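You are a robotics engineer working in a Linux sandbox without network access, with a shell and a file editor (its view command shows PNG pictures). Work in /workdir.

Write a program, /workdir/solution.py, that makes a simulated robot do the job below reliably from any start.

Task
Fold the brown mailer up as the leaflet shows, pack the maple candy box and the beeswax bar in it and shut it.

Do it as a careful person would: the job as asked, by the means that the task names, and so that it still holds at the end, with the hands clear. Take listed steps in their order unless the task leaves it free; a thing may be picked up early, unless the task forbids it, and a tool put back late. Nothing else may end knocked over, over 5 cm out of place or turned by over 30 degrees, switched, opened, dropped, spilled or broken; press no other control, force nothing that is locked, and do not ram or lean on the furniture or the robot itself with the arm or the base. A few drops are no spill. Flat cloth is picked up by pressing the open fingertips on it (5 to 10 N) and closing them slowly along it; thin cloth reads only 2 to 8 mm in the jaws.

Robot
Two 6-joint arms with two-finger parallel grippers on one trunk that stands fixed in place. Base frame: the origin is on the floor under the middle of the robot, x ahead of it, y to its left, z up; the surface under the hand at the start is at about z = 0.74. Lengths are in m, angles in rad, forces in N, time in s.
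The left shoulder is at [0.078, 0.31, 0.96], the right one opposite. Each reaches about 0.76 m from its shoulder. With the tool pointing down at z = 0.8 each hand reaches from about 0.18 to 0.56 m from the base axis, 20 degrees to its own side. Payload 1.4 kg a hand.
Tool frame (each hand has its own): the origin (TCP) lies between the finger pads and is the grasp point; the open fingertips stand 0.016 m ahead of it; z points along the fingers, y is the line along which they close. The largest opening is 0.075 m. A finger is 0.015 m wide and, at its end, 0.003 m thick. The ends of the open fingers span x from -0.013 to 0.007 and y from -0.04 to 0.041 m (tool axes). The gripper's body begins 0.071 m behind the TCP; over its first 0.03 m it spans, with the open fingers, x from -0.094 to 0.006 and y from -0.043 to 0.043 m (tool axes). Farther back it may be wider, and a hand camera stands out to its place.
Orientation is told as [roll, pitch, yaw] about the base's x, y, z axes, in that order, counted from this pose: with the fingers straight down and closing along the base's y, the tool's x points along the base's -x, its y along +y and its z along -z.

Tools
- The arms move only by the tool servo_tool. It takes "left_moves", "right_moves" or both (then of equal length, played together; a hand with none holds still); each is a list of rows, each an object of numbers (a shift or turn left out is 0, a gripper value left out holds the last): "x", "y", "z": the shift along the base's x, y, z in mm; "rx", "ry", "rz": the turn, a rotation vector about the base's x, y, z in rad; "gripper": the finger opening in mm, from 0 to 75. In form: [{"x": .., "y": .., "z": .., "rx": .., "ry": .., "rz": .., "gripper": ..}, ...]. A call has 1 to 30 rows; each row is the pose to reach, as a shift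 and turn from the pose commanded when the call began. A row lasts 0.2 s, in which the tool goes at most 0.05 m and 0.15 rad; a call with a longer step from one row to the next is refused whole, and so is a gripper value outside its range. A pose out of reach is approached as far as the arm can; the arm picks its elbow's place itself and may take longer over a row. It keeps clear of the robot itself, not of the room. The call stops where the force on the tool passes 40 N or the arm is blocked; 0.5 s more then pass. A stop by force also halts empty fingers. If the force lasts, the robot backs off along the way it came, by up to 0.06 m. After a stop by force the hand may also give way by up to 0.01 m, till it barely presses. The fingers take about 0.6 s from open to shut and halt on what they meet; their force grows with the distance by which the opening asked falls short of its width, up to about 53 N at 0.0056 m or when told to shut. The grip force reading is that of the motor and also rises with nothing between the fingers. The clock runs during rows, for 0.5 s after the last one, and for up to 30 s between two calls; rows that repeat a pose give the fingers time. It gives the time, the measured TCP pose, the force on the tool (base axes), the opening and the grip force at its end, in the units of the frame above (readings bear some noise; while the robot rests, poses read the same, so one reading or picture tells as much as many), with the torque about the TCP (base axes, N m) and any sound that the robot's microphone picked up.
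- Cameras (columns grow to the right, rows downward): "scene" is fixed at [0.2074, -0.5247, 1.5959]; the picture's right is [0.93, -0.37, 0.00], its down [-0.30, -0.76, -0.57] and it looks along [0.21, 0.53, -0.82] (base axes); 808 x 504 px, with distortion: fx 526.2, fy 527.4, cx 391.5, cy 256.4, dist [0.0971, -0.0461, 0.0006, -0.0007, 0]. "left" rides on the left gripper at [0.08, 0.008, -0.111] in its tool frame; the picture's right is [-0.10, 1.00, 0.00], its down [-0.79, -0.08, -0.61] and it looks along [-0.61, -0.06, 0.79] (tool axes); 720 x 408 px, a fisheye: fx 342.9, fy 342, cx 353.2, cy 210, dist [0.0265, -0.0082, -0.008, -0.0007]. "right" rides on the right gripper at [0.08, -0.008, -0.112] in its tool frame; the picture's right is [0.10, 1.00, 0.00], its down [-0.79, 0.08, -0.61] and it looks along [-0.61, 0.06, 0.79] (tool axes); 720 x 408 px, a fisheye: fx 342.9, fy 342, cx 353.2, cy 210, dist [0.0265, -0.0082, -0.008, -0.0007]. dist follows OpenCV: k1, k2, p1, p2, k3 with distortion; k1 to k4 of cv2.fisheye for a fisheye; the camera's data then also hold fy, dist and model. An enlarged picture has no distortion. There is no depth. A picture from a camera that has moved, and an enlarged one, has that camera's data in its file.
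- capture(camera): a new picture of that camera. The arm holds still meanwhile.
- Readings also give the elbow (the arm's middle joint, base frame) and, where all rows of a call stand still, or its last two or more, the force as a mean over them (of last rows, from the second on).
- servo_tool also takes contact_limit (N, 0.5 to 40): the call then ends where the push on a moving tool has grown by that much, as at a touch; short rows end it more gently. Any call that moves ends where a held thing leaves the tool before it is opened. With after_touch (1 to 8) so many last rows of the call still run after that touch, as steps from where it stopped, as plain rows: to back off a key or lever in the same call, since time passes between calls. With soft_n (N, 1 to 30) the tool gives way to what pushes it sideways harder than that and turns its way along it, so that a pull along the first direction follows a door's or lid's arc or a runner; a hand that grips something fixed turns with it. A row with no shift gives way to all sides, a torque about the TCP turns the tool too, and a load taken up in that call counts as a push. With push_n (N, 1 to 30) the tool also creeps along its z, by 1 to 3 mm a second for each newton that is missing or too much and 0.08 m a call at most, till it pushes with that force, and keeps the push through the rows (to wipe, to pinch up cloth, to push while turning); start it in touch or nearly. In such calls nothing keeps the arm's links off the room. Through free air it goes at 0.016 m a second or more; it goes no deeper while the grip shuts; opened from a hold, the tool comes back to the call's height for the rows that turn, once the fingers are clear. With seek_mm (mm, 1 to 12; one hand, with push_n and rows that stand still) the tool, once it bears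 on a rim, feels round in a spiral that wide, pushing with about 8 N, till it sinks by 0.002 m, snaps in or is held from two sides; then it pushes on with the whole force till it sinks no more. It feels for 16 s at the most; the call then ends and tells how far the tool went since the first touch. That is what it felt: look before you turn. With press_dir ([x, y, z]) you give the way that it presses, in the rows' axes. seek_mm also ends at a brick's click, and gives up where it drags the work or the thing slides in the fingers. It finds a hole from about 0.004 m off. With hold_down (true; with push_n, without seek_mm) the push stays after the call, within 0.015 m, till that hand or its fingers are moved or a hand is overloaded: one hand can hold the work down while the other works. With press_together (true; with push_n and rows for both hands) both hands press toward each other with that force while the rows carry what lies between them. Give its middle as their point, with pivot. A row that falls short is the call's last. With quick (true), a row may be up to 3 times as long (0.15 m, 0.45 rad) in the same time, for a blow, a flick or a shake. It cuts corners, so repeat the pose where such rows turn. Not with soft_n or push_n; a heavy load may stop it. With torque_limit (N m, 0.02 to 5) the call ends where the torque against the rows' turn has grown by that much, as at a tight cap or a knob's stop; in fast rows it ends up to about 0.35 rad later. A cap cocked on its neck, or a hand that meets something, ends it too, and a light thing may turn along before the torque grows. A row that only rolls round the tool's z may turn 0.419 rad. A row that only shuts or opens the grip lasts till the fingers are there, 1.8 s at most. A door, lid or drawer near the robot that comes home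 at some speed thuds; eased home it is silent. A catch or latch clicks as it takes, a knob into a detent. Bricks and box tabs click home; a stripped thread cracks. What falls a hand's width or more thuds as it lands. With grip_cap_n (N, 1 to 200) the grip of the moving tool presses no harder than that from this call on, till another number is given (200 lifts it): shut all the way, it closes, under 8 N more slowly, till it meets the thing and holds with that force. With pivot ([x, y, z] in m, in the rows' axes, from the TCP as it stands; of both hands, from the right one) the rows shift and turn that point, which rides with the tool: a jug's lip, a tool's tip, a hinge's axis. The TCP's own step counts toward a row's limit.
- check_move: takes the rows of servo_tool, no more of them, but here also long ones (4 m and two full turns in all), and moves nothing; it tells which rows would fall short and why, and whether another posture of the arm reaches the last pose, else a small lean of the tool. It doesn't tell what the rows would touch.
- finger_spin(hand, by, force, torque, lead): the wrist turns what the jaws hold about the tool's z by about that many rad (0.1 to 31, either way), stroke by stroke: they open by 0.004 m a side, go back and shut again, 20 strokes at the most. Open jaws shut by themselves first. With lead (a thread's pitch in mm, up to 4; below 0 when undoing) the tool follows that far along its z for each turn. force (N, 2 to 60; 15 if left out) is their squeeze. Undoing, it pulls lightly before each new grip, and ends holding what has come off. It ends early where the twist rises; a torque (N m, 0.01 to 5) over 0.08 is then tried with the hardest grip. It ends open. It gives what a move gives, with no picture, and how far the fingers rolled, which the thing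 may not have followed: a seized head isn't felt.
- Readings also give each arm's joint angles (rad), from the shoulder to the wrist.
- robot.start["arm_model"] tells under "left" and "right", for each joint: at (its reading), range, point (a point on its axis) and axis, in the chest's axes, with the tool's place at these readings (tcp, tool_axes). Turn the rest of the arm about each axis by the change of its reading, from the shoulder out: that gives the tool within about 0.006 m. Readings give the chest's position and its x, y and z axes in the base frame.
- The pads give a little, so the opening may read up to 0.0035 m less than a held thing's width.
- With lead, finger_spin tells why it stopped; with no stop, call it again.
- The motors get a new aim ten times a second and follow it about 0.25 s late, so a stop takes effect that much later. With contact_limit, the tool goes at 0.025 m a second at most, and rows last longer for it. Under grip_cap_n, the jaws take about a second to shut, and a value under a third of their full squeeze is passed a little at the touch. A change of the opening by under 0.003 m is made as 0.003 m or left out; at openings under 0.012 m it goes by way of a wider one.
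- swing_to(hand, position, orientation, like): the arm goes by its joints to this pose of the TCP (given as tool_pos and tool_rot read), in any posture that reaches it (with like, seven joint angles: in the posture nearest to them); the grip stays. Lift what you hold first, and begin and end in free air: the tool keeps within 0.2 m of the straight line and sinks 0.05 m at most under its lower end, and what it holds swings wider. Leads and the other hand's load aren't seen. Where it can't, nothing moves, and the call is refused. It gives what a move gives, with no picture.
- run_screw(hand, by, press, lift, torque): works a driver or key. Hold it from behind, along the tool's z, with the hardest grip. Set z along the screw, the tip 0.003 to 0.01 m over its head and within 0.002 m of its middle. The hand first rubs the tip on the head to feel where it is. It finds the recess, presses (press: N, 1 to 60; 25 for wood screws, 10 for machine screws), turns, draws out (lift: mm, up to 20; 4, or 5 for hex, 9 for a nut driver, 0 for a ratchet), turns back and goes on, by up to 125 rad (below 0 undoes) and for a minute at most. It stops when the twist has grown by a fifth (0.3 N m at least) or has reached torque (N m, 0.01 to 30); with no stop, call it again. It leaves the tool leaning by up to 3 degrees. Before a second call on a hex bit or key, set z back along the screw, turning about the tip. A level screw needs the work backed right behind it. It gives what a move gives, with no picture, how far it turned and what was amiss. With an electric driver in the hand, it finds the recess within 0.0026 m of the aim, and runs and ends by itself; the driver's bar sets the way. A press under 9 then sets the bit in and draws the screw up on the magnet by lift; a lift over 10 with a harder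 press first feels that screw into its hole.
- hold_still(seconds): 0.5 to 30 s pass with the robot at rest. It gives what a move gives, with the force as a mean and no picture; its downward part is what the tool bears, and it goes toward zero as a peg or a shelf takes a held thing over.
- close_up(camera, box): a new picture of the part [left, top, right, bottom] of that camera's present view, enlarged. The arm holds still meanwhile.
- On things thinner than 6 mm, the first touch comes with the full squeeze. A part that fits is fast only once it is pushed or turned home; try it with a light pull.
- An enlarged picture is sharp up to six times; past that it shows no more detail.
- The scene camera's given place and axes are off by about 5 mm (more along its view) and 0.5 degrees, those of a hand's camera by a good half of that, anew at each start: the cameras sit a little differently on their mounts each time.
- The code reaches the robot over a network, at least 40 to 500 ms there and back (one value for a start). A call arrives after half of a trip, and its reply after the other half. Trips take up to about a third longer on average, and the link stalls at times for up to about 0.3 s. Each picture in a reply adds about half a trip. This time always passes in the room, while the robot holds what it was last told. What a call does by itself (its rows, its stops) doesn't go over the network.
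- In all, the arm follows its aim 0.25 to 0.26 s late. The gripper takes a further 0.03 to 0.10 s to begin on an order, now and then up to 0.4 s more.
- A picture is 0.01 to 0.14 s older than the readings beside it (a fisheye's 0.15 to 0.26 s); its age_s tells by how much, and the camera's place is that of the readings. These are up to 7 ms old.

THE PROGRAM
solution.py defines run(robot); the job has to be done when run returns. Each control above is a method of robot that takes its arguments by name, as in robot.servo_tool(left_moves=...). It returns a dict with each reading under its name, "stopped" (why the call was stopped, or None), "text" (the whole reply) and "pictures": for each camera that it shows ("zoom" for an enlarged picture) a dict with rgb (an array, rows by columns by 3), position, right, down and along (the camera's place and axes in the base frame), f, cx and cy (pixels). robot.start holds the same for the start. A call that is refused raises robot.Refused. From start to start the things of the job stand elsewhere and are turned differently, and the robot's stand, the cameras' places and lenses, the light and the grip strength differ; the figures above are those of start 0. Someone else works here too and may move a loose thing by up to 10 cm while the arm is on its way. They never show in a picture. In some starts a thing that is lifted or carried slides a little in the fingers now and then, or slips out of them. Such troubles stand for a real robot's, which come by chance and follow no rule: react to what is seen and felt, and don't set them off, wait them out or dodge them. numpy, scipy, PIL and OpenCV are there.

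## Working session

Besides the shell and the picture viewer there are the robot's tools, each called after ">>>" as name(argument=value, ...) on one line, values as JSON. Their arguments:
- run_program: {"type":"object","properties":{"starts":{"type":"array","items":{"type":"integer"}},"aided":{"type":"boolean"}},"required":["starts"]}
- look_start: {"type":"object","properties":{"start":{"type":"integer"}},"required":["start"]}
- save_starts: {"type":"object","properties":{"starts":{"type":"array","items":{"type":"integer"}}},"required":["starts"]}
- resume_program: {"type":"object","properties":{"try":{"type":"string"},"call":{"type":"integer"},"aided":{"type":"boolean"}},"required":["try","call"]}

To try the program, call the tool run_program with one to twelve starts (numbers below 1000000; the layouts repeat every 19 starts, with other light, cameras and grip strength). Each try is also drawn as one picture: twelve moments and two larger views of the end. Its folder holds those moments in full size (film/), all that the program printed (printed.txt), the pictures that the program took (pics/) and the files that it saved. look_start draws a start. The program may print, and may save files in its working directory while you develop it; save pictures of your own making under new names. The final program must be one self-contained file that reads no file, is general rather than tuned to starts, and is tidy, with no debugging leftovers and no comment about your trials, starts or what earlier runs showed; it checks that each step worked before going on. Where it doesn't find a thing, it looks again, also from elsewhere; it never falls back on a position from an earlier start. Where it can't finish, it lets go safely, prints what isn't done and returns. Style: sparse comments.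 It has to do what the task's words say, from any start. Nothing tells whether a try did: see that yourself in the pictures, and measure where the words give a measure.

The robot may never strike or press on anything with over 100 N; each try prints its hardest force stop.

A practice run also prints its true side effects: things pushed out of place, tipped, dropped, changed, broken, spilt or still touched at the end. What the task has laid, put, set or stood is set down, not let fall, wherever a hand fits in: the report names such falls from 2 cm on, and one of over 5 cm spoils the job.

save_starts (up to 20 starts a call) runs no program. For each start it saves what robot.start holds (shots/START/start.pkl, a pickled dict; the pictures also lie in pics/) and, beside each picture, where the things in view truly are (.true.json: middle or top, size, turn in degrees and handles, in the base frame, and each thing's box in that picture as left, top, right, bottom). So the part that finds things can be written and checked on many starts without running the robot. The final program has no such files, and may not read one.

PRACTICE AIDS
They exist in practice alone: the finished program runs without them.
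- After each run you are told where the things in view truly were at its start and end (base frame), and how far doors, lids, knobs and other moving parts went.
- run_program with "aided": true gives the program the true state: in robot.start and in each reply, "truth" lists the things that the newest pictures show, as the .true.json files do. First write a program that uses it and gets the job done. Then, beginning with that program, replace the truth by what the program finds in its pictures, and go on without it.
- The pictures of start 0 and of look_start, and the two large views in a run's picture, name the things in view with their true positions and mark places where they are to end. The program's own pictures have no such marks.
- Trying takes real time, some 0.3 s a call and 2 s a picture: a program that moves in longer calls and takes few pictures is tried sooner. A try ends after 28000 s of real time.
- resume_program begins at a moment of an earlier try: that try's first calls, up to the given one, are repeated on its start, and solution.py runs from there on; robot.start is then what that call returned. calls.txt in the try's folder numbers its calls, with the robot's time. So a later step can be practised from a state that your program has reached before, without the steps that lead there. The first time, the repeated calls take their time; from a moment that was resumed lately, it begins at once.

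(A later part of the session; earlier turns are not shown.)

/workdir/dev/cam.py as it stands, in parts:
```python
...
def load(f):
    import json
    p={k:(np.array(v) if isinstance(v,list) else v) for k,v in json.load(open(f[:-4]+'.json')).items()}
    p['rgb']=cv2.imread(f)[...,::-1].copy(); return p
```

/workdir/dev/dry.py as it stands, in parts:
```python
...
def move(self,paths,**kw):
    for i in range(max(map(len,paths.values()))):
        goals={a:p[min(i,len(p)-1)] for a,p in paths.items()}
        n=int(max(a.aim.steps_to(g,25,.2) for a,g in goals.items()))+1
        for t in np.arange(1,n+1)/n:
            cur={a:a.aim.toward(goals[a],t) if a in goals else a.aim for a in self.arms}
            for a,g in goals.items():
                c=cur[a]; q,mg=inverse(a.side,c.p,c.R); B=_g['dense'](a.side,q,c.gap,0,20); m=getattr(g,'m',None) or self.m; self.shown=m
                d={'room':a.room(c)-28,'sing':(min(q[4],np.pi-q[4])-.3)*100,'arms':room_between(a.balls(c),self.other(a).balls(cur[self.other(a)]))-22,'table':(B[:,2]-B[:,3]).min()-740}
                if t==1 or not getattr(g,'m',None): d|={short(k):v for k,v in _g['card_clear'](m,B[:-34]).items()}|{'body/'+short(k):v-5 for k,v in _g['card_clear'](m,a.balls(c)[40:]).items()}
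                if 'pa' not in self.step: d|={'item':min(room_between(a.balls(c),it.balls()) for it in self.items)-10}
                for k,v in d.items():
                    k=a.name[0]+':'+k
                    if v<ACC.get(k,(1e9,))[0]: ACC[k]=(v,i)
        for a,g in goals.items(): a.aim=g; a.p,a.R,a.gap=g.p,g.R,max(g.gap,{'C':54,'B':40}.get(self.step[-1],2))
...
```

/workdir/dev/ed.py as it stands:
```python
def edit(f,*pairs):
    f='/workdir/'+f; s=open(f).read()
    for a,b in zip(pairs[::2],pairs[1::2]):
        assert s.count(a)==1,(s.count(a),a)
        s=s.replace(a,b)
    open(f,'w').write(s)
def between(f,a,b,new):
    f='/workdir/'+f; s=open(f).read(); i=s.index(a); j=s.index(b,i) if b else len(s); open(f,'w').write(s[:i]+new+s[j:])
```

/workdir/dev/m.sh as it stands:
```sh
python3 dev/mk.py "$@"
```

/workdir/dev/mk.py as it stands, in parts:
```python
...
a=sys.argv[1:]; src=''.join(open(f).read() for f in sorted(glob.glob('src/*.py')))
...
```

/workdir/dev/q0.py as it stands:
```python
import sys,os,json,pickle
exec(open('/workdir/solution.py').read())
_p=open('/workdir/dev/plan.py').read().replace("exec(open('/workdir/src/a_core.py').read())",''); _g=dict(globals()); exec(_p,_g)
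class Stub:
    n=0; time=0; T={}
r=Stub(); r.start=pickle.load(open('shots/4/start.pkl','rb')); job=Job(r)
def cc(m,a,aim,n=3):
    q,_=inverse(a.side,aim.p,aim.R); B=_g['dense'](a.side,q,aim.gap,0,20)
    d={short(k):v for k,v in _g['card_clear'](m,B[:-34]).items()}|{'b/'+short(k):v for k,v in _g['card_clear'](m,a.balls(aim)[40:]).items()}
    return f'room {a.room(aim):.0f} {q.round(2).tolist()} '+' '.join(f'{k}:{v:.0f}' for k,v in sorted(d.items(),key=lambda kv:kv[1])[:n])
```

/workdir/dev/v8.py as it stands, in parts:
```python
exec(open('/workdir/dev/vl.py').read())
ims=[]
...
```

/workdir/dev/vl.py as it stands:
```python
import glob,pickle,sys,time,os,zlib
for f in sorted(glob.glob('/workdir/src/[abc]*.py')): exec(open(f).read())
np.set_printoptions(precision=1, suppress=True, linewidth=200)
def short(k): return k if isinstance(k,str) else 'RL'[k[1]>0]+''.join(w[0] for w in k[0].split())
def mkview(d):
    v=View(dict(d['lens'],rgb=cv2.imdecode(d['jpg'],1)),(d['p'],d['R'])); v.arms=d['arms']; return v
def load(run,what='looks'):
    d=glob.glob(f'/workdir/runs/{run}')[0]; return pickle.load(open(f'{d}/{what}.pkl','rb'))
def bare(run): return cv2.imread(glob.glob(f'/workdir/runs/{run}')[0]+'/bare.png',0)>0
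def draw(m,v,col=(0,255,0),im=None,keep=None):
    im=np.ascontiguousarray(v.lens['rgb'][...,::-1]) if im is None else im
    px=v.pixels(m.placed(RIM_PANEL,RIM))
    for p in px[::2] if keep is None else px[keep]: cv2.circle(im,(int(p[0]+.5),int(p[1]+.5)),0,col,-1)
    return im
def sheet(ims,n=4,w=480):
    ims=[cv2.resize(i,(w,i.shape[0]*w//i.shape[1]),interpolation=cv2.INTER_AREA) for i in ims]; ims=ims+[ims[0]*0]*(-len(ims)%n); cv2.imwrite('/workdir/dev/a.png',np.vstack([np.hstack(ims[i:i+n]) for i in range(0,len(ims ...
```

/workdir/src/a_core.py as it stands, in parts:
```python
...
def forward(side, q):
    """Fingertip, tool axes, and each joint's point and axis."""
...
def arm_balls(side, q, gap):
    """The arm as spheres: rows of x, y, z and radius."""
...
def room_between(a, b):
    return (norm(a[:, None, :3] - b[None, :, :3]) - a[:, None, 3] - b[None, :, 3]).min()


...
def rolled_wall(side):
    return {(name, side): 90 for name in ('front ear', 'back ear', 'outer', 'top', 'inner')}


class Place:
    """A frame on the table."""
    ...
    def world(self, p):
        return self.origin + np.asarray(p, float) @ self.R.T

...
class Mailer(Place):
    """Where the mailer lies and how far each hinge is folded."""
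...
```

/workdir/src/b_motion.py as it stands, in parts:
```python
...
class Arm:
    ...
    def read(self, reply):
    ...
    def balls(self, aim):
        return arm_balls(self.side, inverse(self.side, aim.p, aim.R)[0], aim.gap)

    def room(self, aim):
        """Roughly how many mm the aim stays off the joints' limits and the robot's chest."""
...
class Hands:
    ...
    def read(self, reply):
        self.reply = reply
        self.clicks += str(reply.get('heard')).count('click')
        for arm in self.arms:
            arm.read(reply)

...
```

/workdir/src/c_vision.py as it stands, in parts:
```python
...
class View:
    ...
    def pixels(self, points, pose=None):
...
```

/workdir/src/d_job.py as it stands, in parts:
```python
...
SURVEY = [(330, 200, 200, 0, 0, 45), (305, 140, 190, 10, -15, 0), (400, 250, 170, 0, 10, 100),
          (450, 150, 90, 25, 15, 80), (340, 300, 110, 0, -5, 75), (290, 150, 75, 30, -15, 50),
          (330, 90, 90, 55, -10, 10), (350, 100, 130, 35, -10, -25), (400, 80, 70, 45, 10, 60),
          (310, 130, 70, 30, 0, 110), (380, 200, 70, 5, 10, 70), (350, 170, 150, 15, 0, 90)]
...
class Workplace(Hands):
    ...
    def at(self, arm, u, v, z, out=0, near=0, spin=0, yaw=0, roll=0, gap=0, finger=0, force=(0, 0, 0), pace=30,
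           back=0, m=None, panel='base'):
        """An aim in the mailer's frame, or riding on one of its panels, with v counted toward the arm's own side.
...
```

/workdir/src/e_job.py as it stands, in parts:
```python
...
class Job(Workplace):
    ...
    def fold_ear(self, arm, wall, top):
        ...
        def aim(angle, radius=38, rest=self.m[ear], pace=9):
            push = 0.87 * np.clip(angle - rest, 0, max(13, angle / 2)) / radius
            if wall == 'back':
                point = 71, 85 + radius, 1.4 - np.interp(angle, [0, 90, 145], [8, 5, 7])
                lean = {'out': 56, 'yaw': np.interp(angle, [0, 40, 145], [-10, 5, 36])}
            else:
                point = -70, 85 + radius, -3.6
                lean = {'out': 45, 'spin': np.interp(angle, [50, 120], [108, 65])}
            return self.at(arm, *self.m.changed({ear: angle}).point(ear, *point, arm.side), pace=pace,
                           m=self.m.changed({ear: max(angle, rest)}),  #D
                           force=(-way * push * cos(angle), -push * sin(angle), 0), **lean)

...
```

View /workdir/dev/a.png

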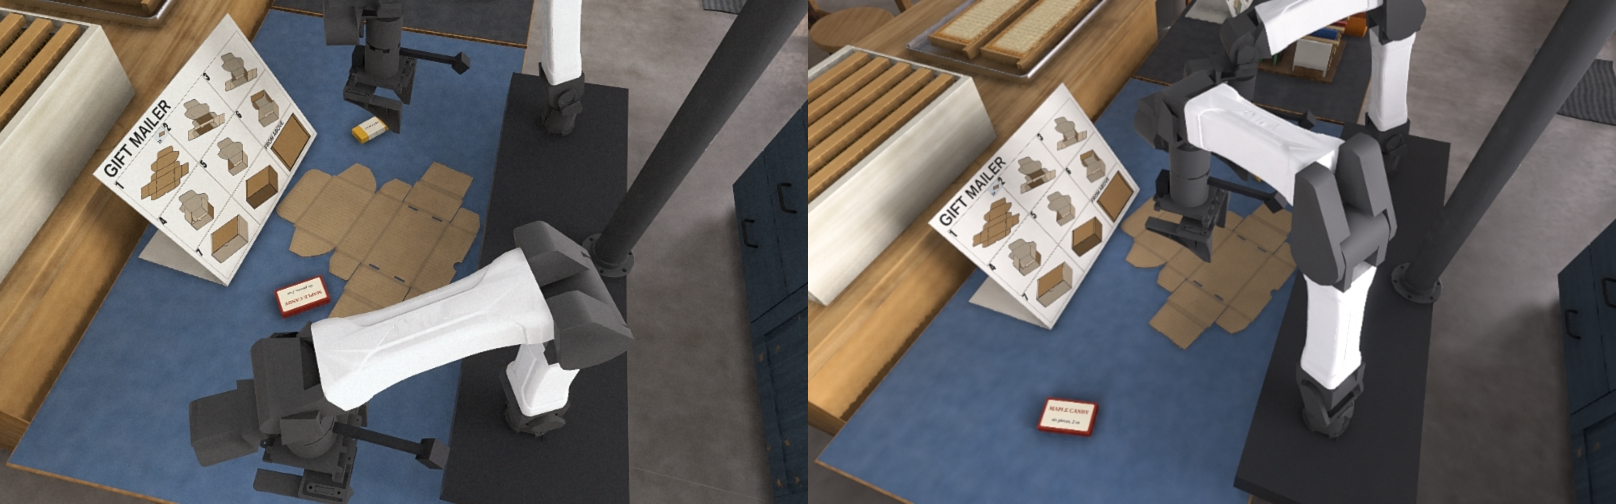

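```bash
cd /workdir && grep -H "leant" runs/*/printed.txt | cut -c1-150; grep -H ^far runs/08[57]*/printed.txt | cut -c1-50; grep -h "stopped\|leant" runs/088_start12/printed.txt | head -2; python3 - <<'E'
exec(open('dev/q0.py').read())
M,L=pickle.load(open('runs/088_start12/log.pkl','rb'))
for n,name,r in L:
    if n in (172,186):
        print(r['text']); a=job.right; a.read(r); print(a.motors.round(2).tolist()); print(forward(-1,a.motors)[2]); B=arm_balls(-1,a.motors,0); print(B[52:65])
E
```

```text
runs/010_start4/printed.txt:   !! ['right hand out of reach, approached as far as the arm can: row 15 (row 15: the arm would meet the other arm; short
runs/010_start4/printed.txt:   !! ['the right forearm leant on something, up to 4 N']
runs/010_start4/printed.txt:   !! ['right hand out of reach, approached as far as the arm can: row 19 (row 19: the arm would meet the other arm; short
runs/010_start4/printed.txt:   !! ['the right forearm leant on something, up to 21 N']
runs/028_start4/printed.txt:   !! 30 ['the right forearm leant on something, up to 11 N', 'stopped in row 4 (right hand): the arm was blocked; the com
runs/088_start11/printed.txt:   !! 172 ['the left forearm leant on something, up to 6 N']
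runs/088_start12/printed.txt:   !! 172 ['the right forearm leant on something, up to 18 N', 'stopped in row 17 (right hand): the arm was blocked; the 
runs/088_start12/printed.txt:   !! 186 ['the right forearm leant on something, up to 7 N']
runs/088_start13/printed.txt:   !! 184 ['the left forearm leant on something, up to 12 N']
runs/085_start1/printed.txt:far 636.0 [np.float64(
runs/085_start3/printed.txt:far 720.0 [np.float64(
runs/085_start5/printed.txt:far 648.0 [np.float64(
runs/085_start6/printed.txt:far 760.0 [np.float64(
runs/085_start8/printed.txt:far 596.0 [np.float64(
runs/087_start10/printed.txt:far 652.0 [np.float64
runs/087_start11/printed.txt:far 592.0 [np.float64
runs/087_start13/printed.txt:far 600.0 [np.float64
runs/087_start16/printed.txt:far 688.0 [np.float64
runs/087_start5/printed.txt:far 652.0 [np.float64(
runs/087_start7/printed.txt:far 752.0 [np.float64(
   !! 172 ['the right forearm leant on something, up to 18 N', 'stopped in row 17 (right hand): the arm was blocked; the commanded pose is now the measured one']
   TROUBLE stopped in row 17 (right hand): the arm was blocked; the commanded pose is now the measured one
time: 403.8
left_tool_pos: [0.3886, 0.1577, 0.7586]
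left_tool_rot: [0.004, -0.618, -1.605]
left_wrist_force: [-1.0, 2.3, 6.6]
left_ft_torque: [0.01, -0.11, -0.07]
left_finger_gap: 0.0691
left_gripper_force: 0.2
left_joint angles: [0.243, 0.571, 0.0, 2.091, 0.328, 0.969, -1.314]
left_elbow: [0.2178, 0.2609, 1.1819]
right_tool_pos: [0.4922, -0.1659, 0.7812]
right_tool_rot: [0.972, -0.098, 0.258]
right_wrist_force: [0.6, -0.6, -0.1]
right_ft_torque: [0.02, -0.03, -0.01]
right_finger_gap: 0.0
right_gripper_force: 44.1
right_joint angles: [0.019, 1.339, 0.0, 0.754, 1.297, 0.616, -0.419]
right_elbow: [0.3368, -0.2937, 1.0212]
right joints allow a turn about the tool's z of: [2.618, -1.571]
the right forearm leant on something, up to 18 N
chest position: [-0.0002, -0.0, 0.96]
chest axes: [[1.0, 0.0, 0.0001], [0.0, 1.0, 0.0], [-0.0001, 0.0, 1.0]]
stops so far: 1
stopped in row 17 (right hand): the arm was blocked; the commanded pose is now the measured one
[0.02, 1.34, 0.76, 1.29, 0.62, -0.42]
[[  60.  -300.   960. ]
 [  80.  -299.6  960. ]
 [ 336.7 -294.4 1021.4]
 [ 578.8 -289.5  950.6]
 [ 560.7 -289.9  878.8]
 [ 560.7 -289.9  878.8]]
[[ 550.1 -235.2  841.    30. ]
 [ 554.1 -255.5  855.1   30. ]
 [ 558.  -275.8  869.1   30. ]
 [ 561.1 -292.1  880.3   30. ]
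 [ 589.1 -222.3  843.4   16. ]
 [ 513.1 -269.8  845.8    8. ]
 [ 493.8 -274.9  843.9    8. ]
 [ 474.6 -280.   841.9    8. ]
 [ 455.3 -285.1  840.     8. ]
 [ 428.3 -290.8  833.9   16. ]
 [ 589.8 -289.3  871.5   33. ]
 [ 614.1 -288.8  865.4   33. ]
 [ 157.  -298.   978.4   40. ]]
time: 435.4
left_tool_pos: [0.3812, 0.1604, 0.7513]
left_tool_rot: [-0.03, -0.604, -1.585]
left_wrist_force: [-2.3, 1.2, 28.3]
left_ft_torque: [-0.05, -0.5, -0.04]
left_finger_gap: 0.0688
left_gripper_force: 0.1
left_joint angles: [0.244, 0.586, 0.0, 2.1, 0.337, 0.977, -1.312]
left_elbow: [0.221, 0.2598, 1.18]
right_tool_pos: [0.49, -0.1592, 0.7644]
right_tool_rot: [1.003, 0.009, 0.192]
right_wrist_force: [-2.6, -0.3, 0.2]
right_ft_torque: [0.0, -0.02, 0.02]
right_finger_gap: 0.0
right_gripper_force: 44.3
right_joint angles: [0.023, 1.407, 0.0, 0.721, 1.279, 0.592, -0.305]
right_elbow: [0.3402, -0.2927, 1.003]
right joints allow a turn about the tool's z of: [2.443, -1.745]
the right forearm leant on something, up to 7 N
chest position: [-0.0005, -0.0001, 0.96]
chest axes: [[1.0, 0.0, 0.0005], [0.0, 1.0, 0.0001], [-0.0005, -0.0001, 1.0]]
stops so far: 1
[0.02, 1.41, 0.72, 1.28, 0.59, -0.31]
[[  60.  -300.   960. ]
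 [  80.  -299.5  960. ]
 [ 340.4 -293.4 1003. ]
 [ 580.1 -287.8  924.8]
 [ 560.7 -288.3  853.4]
 [ 560.7 -288.3  853.4]]
[[ 549.6 -232.6  817.2   30. ]
 [ 553.7 -253.3  830.7   30. ]
 [ 557.9 -274.   844.1   30. ]
 [ 561.2 -290.5  854.9   30. ]
 [ 589.3 -222.3  815.3   16. ]
 [ 511.1 -264.9  826.     8. ]
 [ 491.5 -268.7  826.2    8. ]
 [ 471.8 -272.5  826.4    8. ]
 [ 452.2 -276.3  826.6    8. ]
 [ 424.4 -280.3  823.5   16. ]
 [ 589.7 -287.6  845.6   33. ]
 [ 613.8 -287.   839.    33. ]
 [ 158.1 -297.7  972.9   40. ]]
```

```bash
cd /workdir && python3 - <<'E'
exec(open('dev/vl.py').read())
for d in sorted(glob.glob('runs/08[78]*/bare.png')):
    B=cv2.imread(d,0)>0; o=[]
    for y in (-400,-320,320,400):
        c=np.flatnonzero(B[:,(y+700)//4]); o.append((c.min()*4-100,c.max()*4-100) if len(c) else None)
    print(d[5:-9],np.array(o).tolist())
exec(open('dev/ed.py').read())
edit('dev/dry.py',"d={'room':a.room(c)-28,","d={'far':590-(lambda b:(b[:,0]+b[:,3])[b[:,2]<1000].max(initial=0))(a.balls(c)),'room':a.room(c)-28,")
edit('src/e_job.py',"[0, 40, 145], [-10, 5, 36]","[0, 60, 145], [12, 14, 36]")
E
dev/m.sh; S=11 LIM=-4 python3 dev/dry.py | grep -E "far|ears"| cut -c1-200
```

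```text
087_start10 [[284, 868], [296, 816], [292, 804], [280, 848]]
087_start11 [[132, 816], [200, 796], [200, 768], [136, 756]]
087_start13 [[132, 812], [200, 812], [196, 788], [140, 772]]
087_start16 [[288, 840], [300, 784], [284, 912], [280, 928]]
087_start5 [[284, 860], [296, 796], [276, 800], [284, 868]]
087_start7 [[288, 968], [296, 968], [284, 724], [288, 812]]
088_start11 [[280, 820], [296, 800], [276, 768], [284, 756]]
088_start12 [[284, 764], [300, 772], [276, 808], [284, 824]]
088_start13 [[132, 820], [200, 820], [196, 800], [140, 776]]
088_start14 [[288, 860], [264, 780], [284, 908], [284, 908]]
088_start15 [[280, 876], [296, 828], [284, 848], [284, 892]]
back  hold       r:far -8@2 
back  pinch      r:far -14@2, r:Rw -5@2 
earsR moved      r:front -5@3 
earsR held front r:Rfe -5@1 
earsL held front l:Lfe -5@1 
```

```bash
cd /workdir && for d in runs/08[4578]_*; do if grep -q "42 128" $d/printed.txt; then echo $d; grep -E -A1 "= tuck|69 119" $d/printed.txt | grep -v '^--' | cut -c11-150; fi; done
```

```text
runs/084_start0
 = tuck     | 388,7,0,0d,t0 back=91? lid=2? tuck=56
 42 128     r [ -6.9   1.3 101.6] e[-3.2  1.3  1.1] F[ 0.6 -0.6  2.3] g44 | 399,8,0,0d,t0 lid=51 tuck=117
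 69 119     r [-20.3  -3.1  74.4] e[-2.8 -3.1  4.7] F[-1.8  2.   8.6] g51 | 401,7,0,0d,t0 front=90 lid=71 tuck=104
 held       r [-25.7   6.4  64.9] e[12.7  6.4 -1. ] F[-1.4  2.2 11.3] g75 | 403,5,0,0d,t0 lid=92 tuck=88
runs/085_start1
 = tuck     | 390,5,0,4d,t0 back=90? lid=5? tuck=55?
 42 128     r [ -6.8   1.  101.2] e[-3.1  1.   0.7] F[ 1.3 -0.1  2.1] g45 | 405,8,0,4d,t0 lid=54 tuck=111 Lw=88
 69 119     r [-29.1   9.1  50.9] e[-11.7   9.1 -18.8] F[ 0.6 -0.3  3.2] g52 | 405,4,0,4d,t0 lid=91 tuck=88
 held       r [-28.1   7.6  64.9] e[10.3  7.6 -1. ] F[-1.8  2.3 11.2] g75 | 412,8,0,4d,t0 
runs/085_start3
 = tuck     | 388,0,1,2d,t0 back=91 lid=4 tuck=54
 42 128     r [ -2.2  -0.4 105.3] e[ 1.5 -0.4  4.8] F[ 1.2 -0.6  3.3] g44 | 396,2,0,1d,t0 lid=43 tuck=125
 69 119     r [-13.9  -2.1  78.9] e[ 3.5 -2.1  9.3] F[-2.4  3.4 10.9] g51 | 400,3,0,1d,t0 lid=65 tuck=115
 held       r [-24.6   6.8  65.4] e[13.8  6.8 -0.5] F[-1.4  4.  14.1] g74 | 399,1,0,1d,t0 lid=92 tuck=88 Rw=89
runs/085_start6
 = tuck     | 386,0,0,-1d,t0 back=91? lid=4? tuck=54?
 42 128     r [ -6.4   0.3 102.6] e[-2.7  0.3  2.1] F[ 0.2 -1.3  1.9] g44 | 396,2,0,-1d,t0 lid=50 tuck=119
 69 119     r [-19.1  -5.6  74.7] e[-1.7 -5.6  5.1] F[-1.7  1.2  7.2] g51 | 401,2,0,-1d,t0 front=90 lid=71 tuck=104
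 held       r [-28.9   8.1  66.1] e[9.5 8.1 0.2] F[-1.7  5.4 16.6] g75 | 402,0,0,-1d,t0 lid=92 tuck=88
runs/085_start8
 = tuck     | 393,1,1,-1d,t0 back=91? lid=4? tuck=58?
 take front l [-56.1  45.9  32.7] e[-1.7  0.9 -1.7] F[-0.2  0.6  1.9] g2 | 391,1,1,-1d,t0 Rt=85?
 69 119     r [-14.4  -5.5  81.3] e[ 3.1 -5.5 11.6] F[-2.3  3.2  9.2] g51 | 390,6,0,-1d,t0 lid=64 tuck=113
 held       r [-29.3   7.7  65.5] e[ 9.1  7.7 -0.4] F[-3.3  3.8 13.3] g75 | 391,3,0,-1d,t0 lid=92 tuck=88
runs/087_start10
 = tuck     | 381,-4,1,1d,t0 back=91? lid=4 tuck=55
 42 128     r [ -5.4  -0.  103.5] e[-1.7 -0.   3. ] F[ 0.9 -1.   1.6] g44 | 388,-2,1,0d,t0 lid=47 tuck=122 Lw=88
 69 119     r [-11.8  -4.6  79.5] e[ 5.6 -4.6  9.8] F[-1.1  0.3  7.4] g50 | 395,1,0,-1d,t0 lid=65 tuck=114
 held       r [-22.6   8.4  65.6] e[15.8  8.4 -0.3] F[-1.9  3.9 13.2] g75 | 392,-3,0,-1d,t0 lid=92 tuck=88
runs/087_start16
 = tuck     | 377,-2,0,0d,t0 back=91? lid=4? tuck=57?
 42 128     r [ -6.2  -1.  103.4] e[-2.5 -1.   2.9] F[ 0.3 -0.9  1.5] g44 | 385,1,0,-1d,t0 lid=48 tuck=120
 69 119     r [-20.2  -5.8  73.9] e[-2.7 -5.8  4.2] F[-0.9  2.2  8.5] g50 | 390,1,0,-1d,t0 front=91 lid=72 tuck=104
 held       r [-23.6   6.8  65.7] e[14.8  6.8 -0.2] F[-1.   3.8 12.5] g75 | 393,0,0,-1d,t0 lid=92 tuck=88
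runs/087_start5
 = tuck     | 373,-1,0,-2d,t0 back=91? lid=4 tuck=54
 42 128     r [ -5.2  -0.2 103.6] e[-1.5 -0.2  3.1] F[ 1.5 -1.7  2.4] g46 | 378,2,0,-2d,t0 lid=46 tuck=123 Lw=88
 69 119     r [-14.7  -5.3  80. ] e[ 2.8 -5.3 10.4] F[-2.2  3.3 10.3] g52 | 383,5,0,-3d,t0 lid=65 tuck=115
 held       r [-28.    8.1  65.5] e[10.4  8.1 -0.4] F[-2.6  5.1 15. ] g75 | 383,3,0,-3d,t0 lid=92 tuck=88
runs/087_start7
 = tuck     | 389,-5,0,-1d,t0 back=90? lid=5? tuck=56?
 42 128     r [ -9.9  -1.  101.9] e[-6.2 -1.   1.4] F[-0.1 -0.6  3. ] g45 | 399,-2,0,-2d,t0 lid=52 tuck=115
 69 119     r [-18.9  -5.7  74.5] e[-1.4 -5.7  4.9] F[-1.1  0.1  6. ] g51 | 404,-3,0,-2d,t0 lid=71 tuck=104
 held       r [-29.2   9.2  65.7] e[ 9.2  9.2 -0.2] F[-1.   4.  14.7] g75 | 407,-3,0,-1d,t0 lid=92 tuck=88
runs/088_start11
 = tuck     | 380,8,0,0d,t0 back=91? lid=4? tuck=56?
 42 128     r [ -3.5   0.5 104.6] e[0.2 0.5 4.2] F[ 0.  -1.1  0.6] g44 | 388,11,0,-1d,t0 lid=45 tuck=123
 69 119     r [-12.6  -4.4  81.4] e[ 4.9 -4.4 11.7] F[-1.7  3.1  9.9] g53 | 394,15,0,-1d,t0 lid=67 tuck=113
 held       r [-27.7   7.3  65.6] e[10.7  7.3 -0.3] F[-1.5  4.6 15.5] g74 | 395,13,0,-1d,t0 lid=92 tuck=88
runs/088_start12
 = tuck     | 390,0,0,1d,t0 back=91? lid=4? tuck=55?
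 42 128     r [-8.3 -0.3 99.5] e[-4.6 -0.3 -1. ] F[ 0.5 -0.4  1.7] g45 | 405,2,0,0d,t0 lid=55 tuck=108
 69 119     r [-26.7   4.1  60.4] e[-9.2  4.1 -9.2] F[-1.   1.3  5.9] g52 | 410,1,0,0d,t0 front=91 lid=84 tuck=72
 held       r [-22.4   5.3  70. ] e[16.   5.3  4.1] F[-2.1  4.6 14.2] g75 | 414,3,0,1d,t0 lid=87 tuck=42
runs/088_start13
 = tuck     | 386,-1,0,-2d,t0 back=91? lid=4 tuck=57 Lt=93
 42 128     r [ -3.8  -0.9 103. ] e[-0.1 -0.9  2.5] F[-0.2 -0.2  2.2] g44 | 393,2,1,-2d,t0 lid=46 tuck=125
 69 119     r [-13.5  -5.1  80.4] e[ 4.  -5.1 10.7] F[-1.7  3.3 10.6] g53 | 398,3,0,-3d,t0 lid=64 tuck=115 Rw=88
 held       r [-25.5   8.4  65.7] e[12.9  8.4 -0.2] F[-2.9  5.6 16.9] g74 | 400,3,0,-3d,t0 lid=92 tuck=88
```

```bash
cd /workdir && python3 - <<'E'
exec(open('dev/q0.py').read())
a=job.left
for i,p in enumerate(SURVEY): print(i,(0,70,-70)[i%3],[round(a.room(job.at(a,*p,gap=75,m=Place(0,y,0)))) for y in range(-140,141,35)])
m=job.m=Mailer(dict(x=384,y=0,yaw=0,back=90,front=89,lid=4,tuck=56)|rolled_wall(1)|rolled_wall(-1)|{('wing',1):90,('wing',-1):90})
for out in (45,55):
  for yaw in (0,-5):
    aim=job.at(a,63,-8,18,out=out,yaw=yaw); b=a.balls(aim); print(out,yaw,cc(m,a,aim),(b[:,0]+b[:,3])[b[:,2]<1000].max().round(),(b[:,2]-b[:,3]).min().round()-740,room_between(b,job.right.balls(job.at(job.right,10,0,130,out=45,spin=90,gap=70))).round())
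exec(open('dev/vl.py').read())
l=load('088_start14')[-1]; t=Mailer(l['truth']); ims=[]
for d in l['views'][:2]:
    v=mkview(d); c=v.pixels(t.world([0,0,30])).astype(int); y0=max(0,c[1]-90); S=np.s_[y0:y0+170,c[0]-70:c[0]+70]
    for off,th in ((15,.125),(60,.1)):
        r,g,b=np.moveaxis(v.rgb[S],2,0); red=(r+b-2*g)/(r+g+b+off); m=np.dstack([np.clip(128+red*600,0,255)]*3).astype(np.uint8); m[red>th]=(0,0,255); ims+=[m]
sheet(ims,4,250)
E
```

```text
0 0 [35, 45, 51, 56, 59, 61, 62, 62, 62]
1 70 [21, 28, 32, 34, 34, 33, 30, 27, 24]
2 -70 [103, 111, 116, 120, 122, 101, 78, 55, 33]
3 0 [165, 185, 201, 201, 201, 201, 183, 162, 141]
4 70 [104, 109, 110, 110, 110, 110, 110, 110, 89]
5 -70 [77, 77, 77, 76, 76, 76, 76, 76, 76]
6 0 [74, 74, 74, 74, 74, 74, 73, 73, 73]
7 70 [146, 146, 146, 138, 127, 114, 100, 86, 72]
8 -70 [144, 144, 144, 144, 144, 144, 144, 144, 144]
9 0 [60, 60, 60, 60, 60, 60, 60, 37, 3]
10 70 [138, 138, 138, 138, 138, 138, 138, 138, 138]
11 -70 [116, 120, 122, 121, 118, 114, 109, 103, 87]
45 0 room 135 [-0.39, 0.98, 1.48, 0.32, 2.28, -0.53] back:1 lid:1 b/back:2 571.0 17.0 35.0
45 -5 room 113 [-0.39, 1.03, 1.36, 0.46, 2.31, -0.42] back:2 lid:4 b/lid:7 584.0 17.0 36.0
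55 0 room 131 [-0.35, 1.0, 1.56, 0.12, 2.45, -0.57] back:1 lid:1 b/lid:2 570.0 16.0 48.0
55 -5 room 124 [-0.35, 1.06, 1.43, 0.3, 2.48, -0.44] back:3 lid:5 b/lid:7 585.0 16.0 49.0
```

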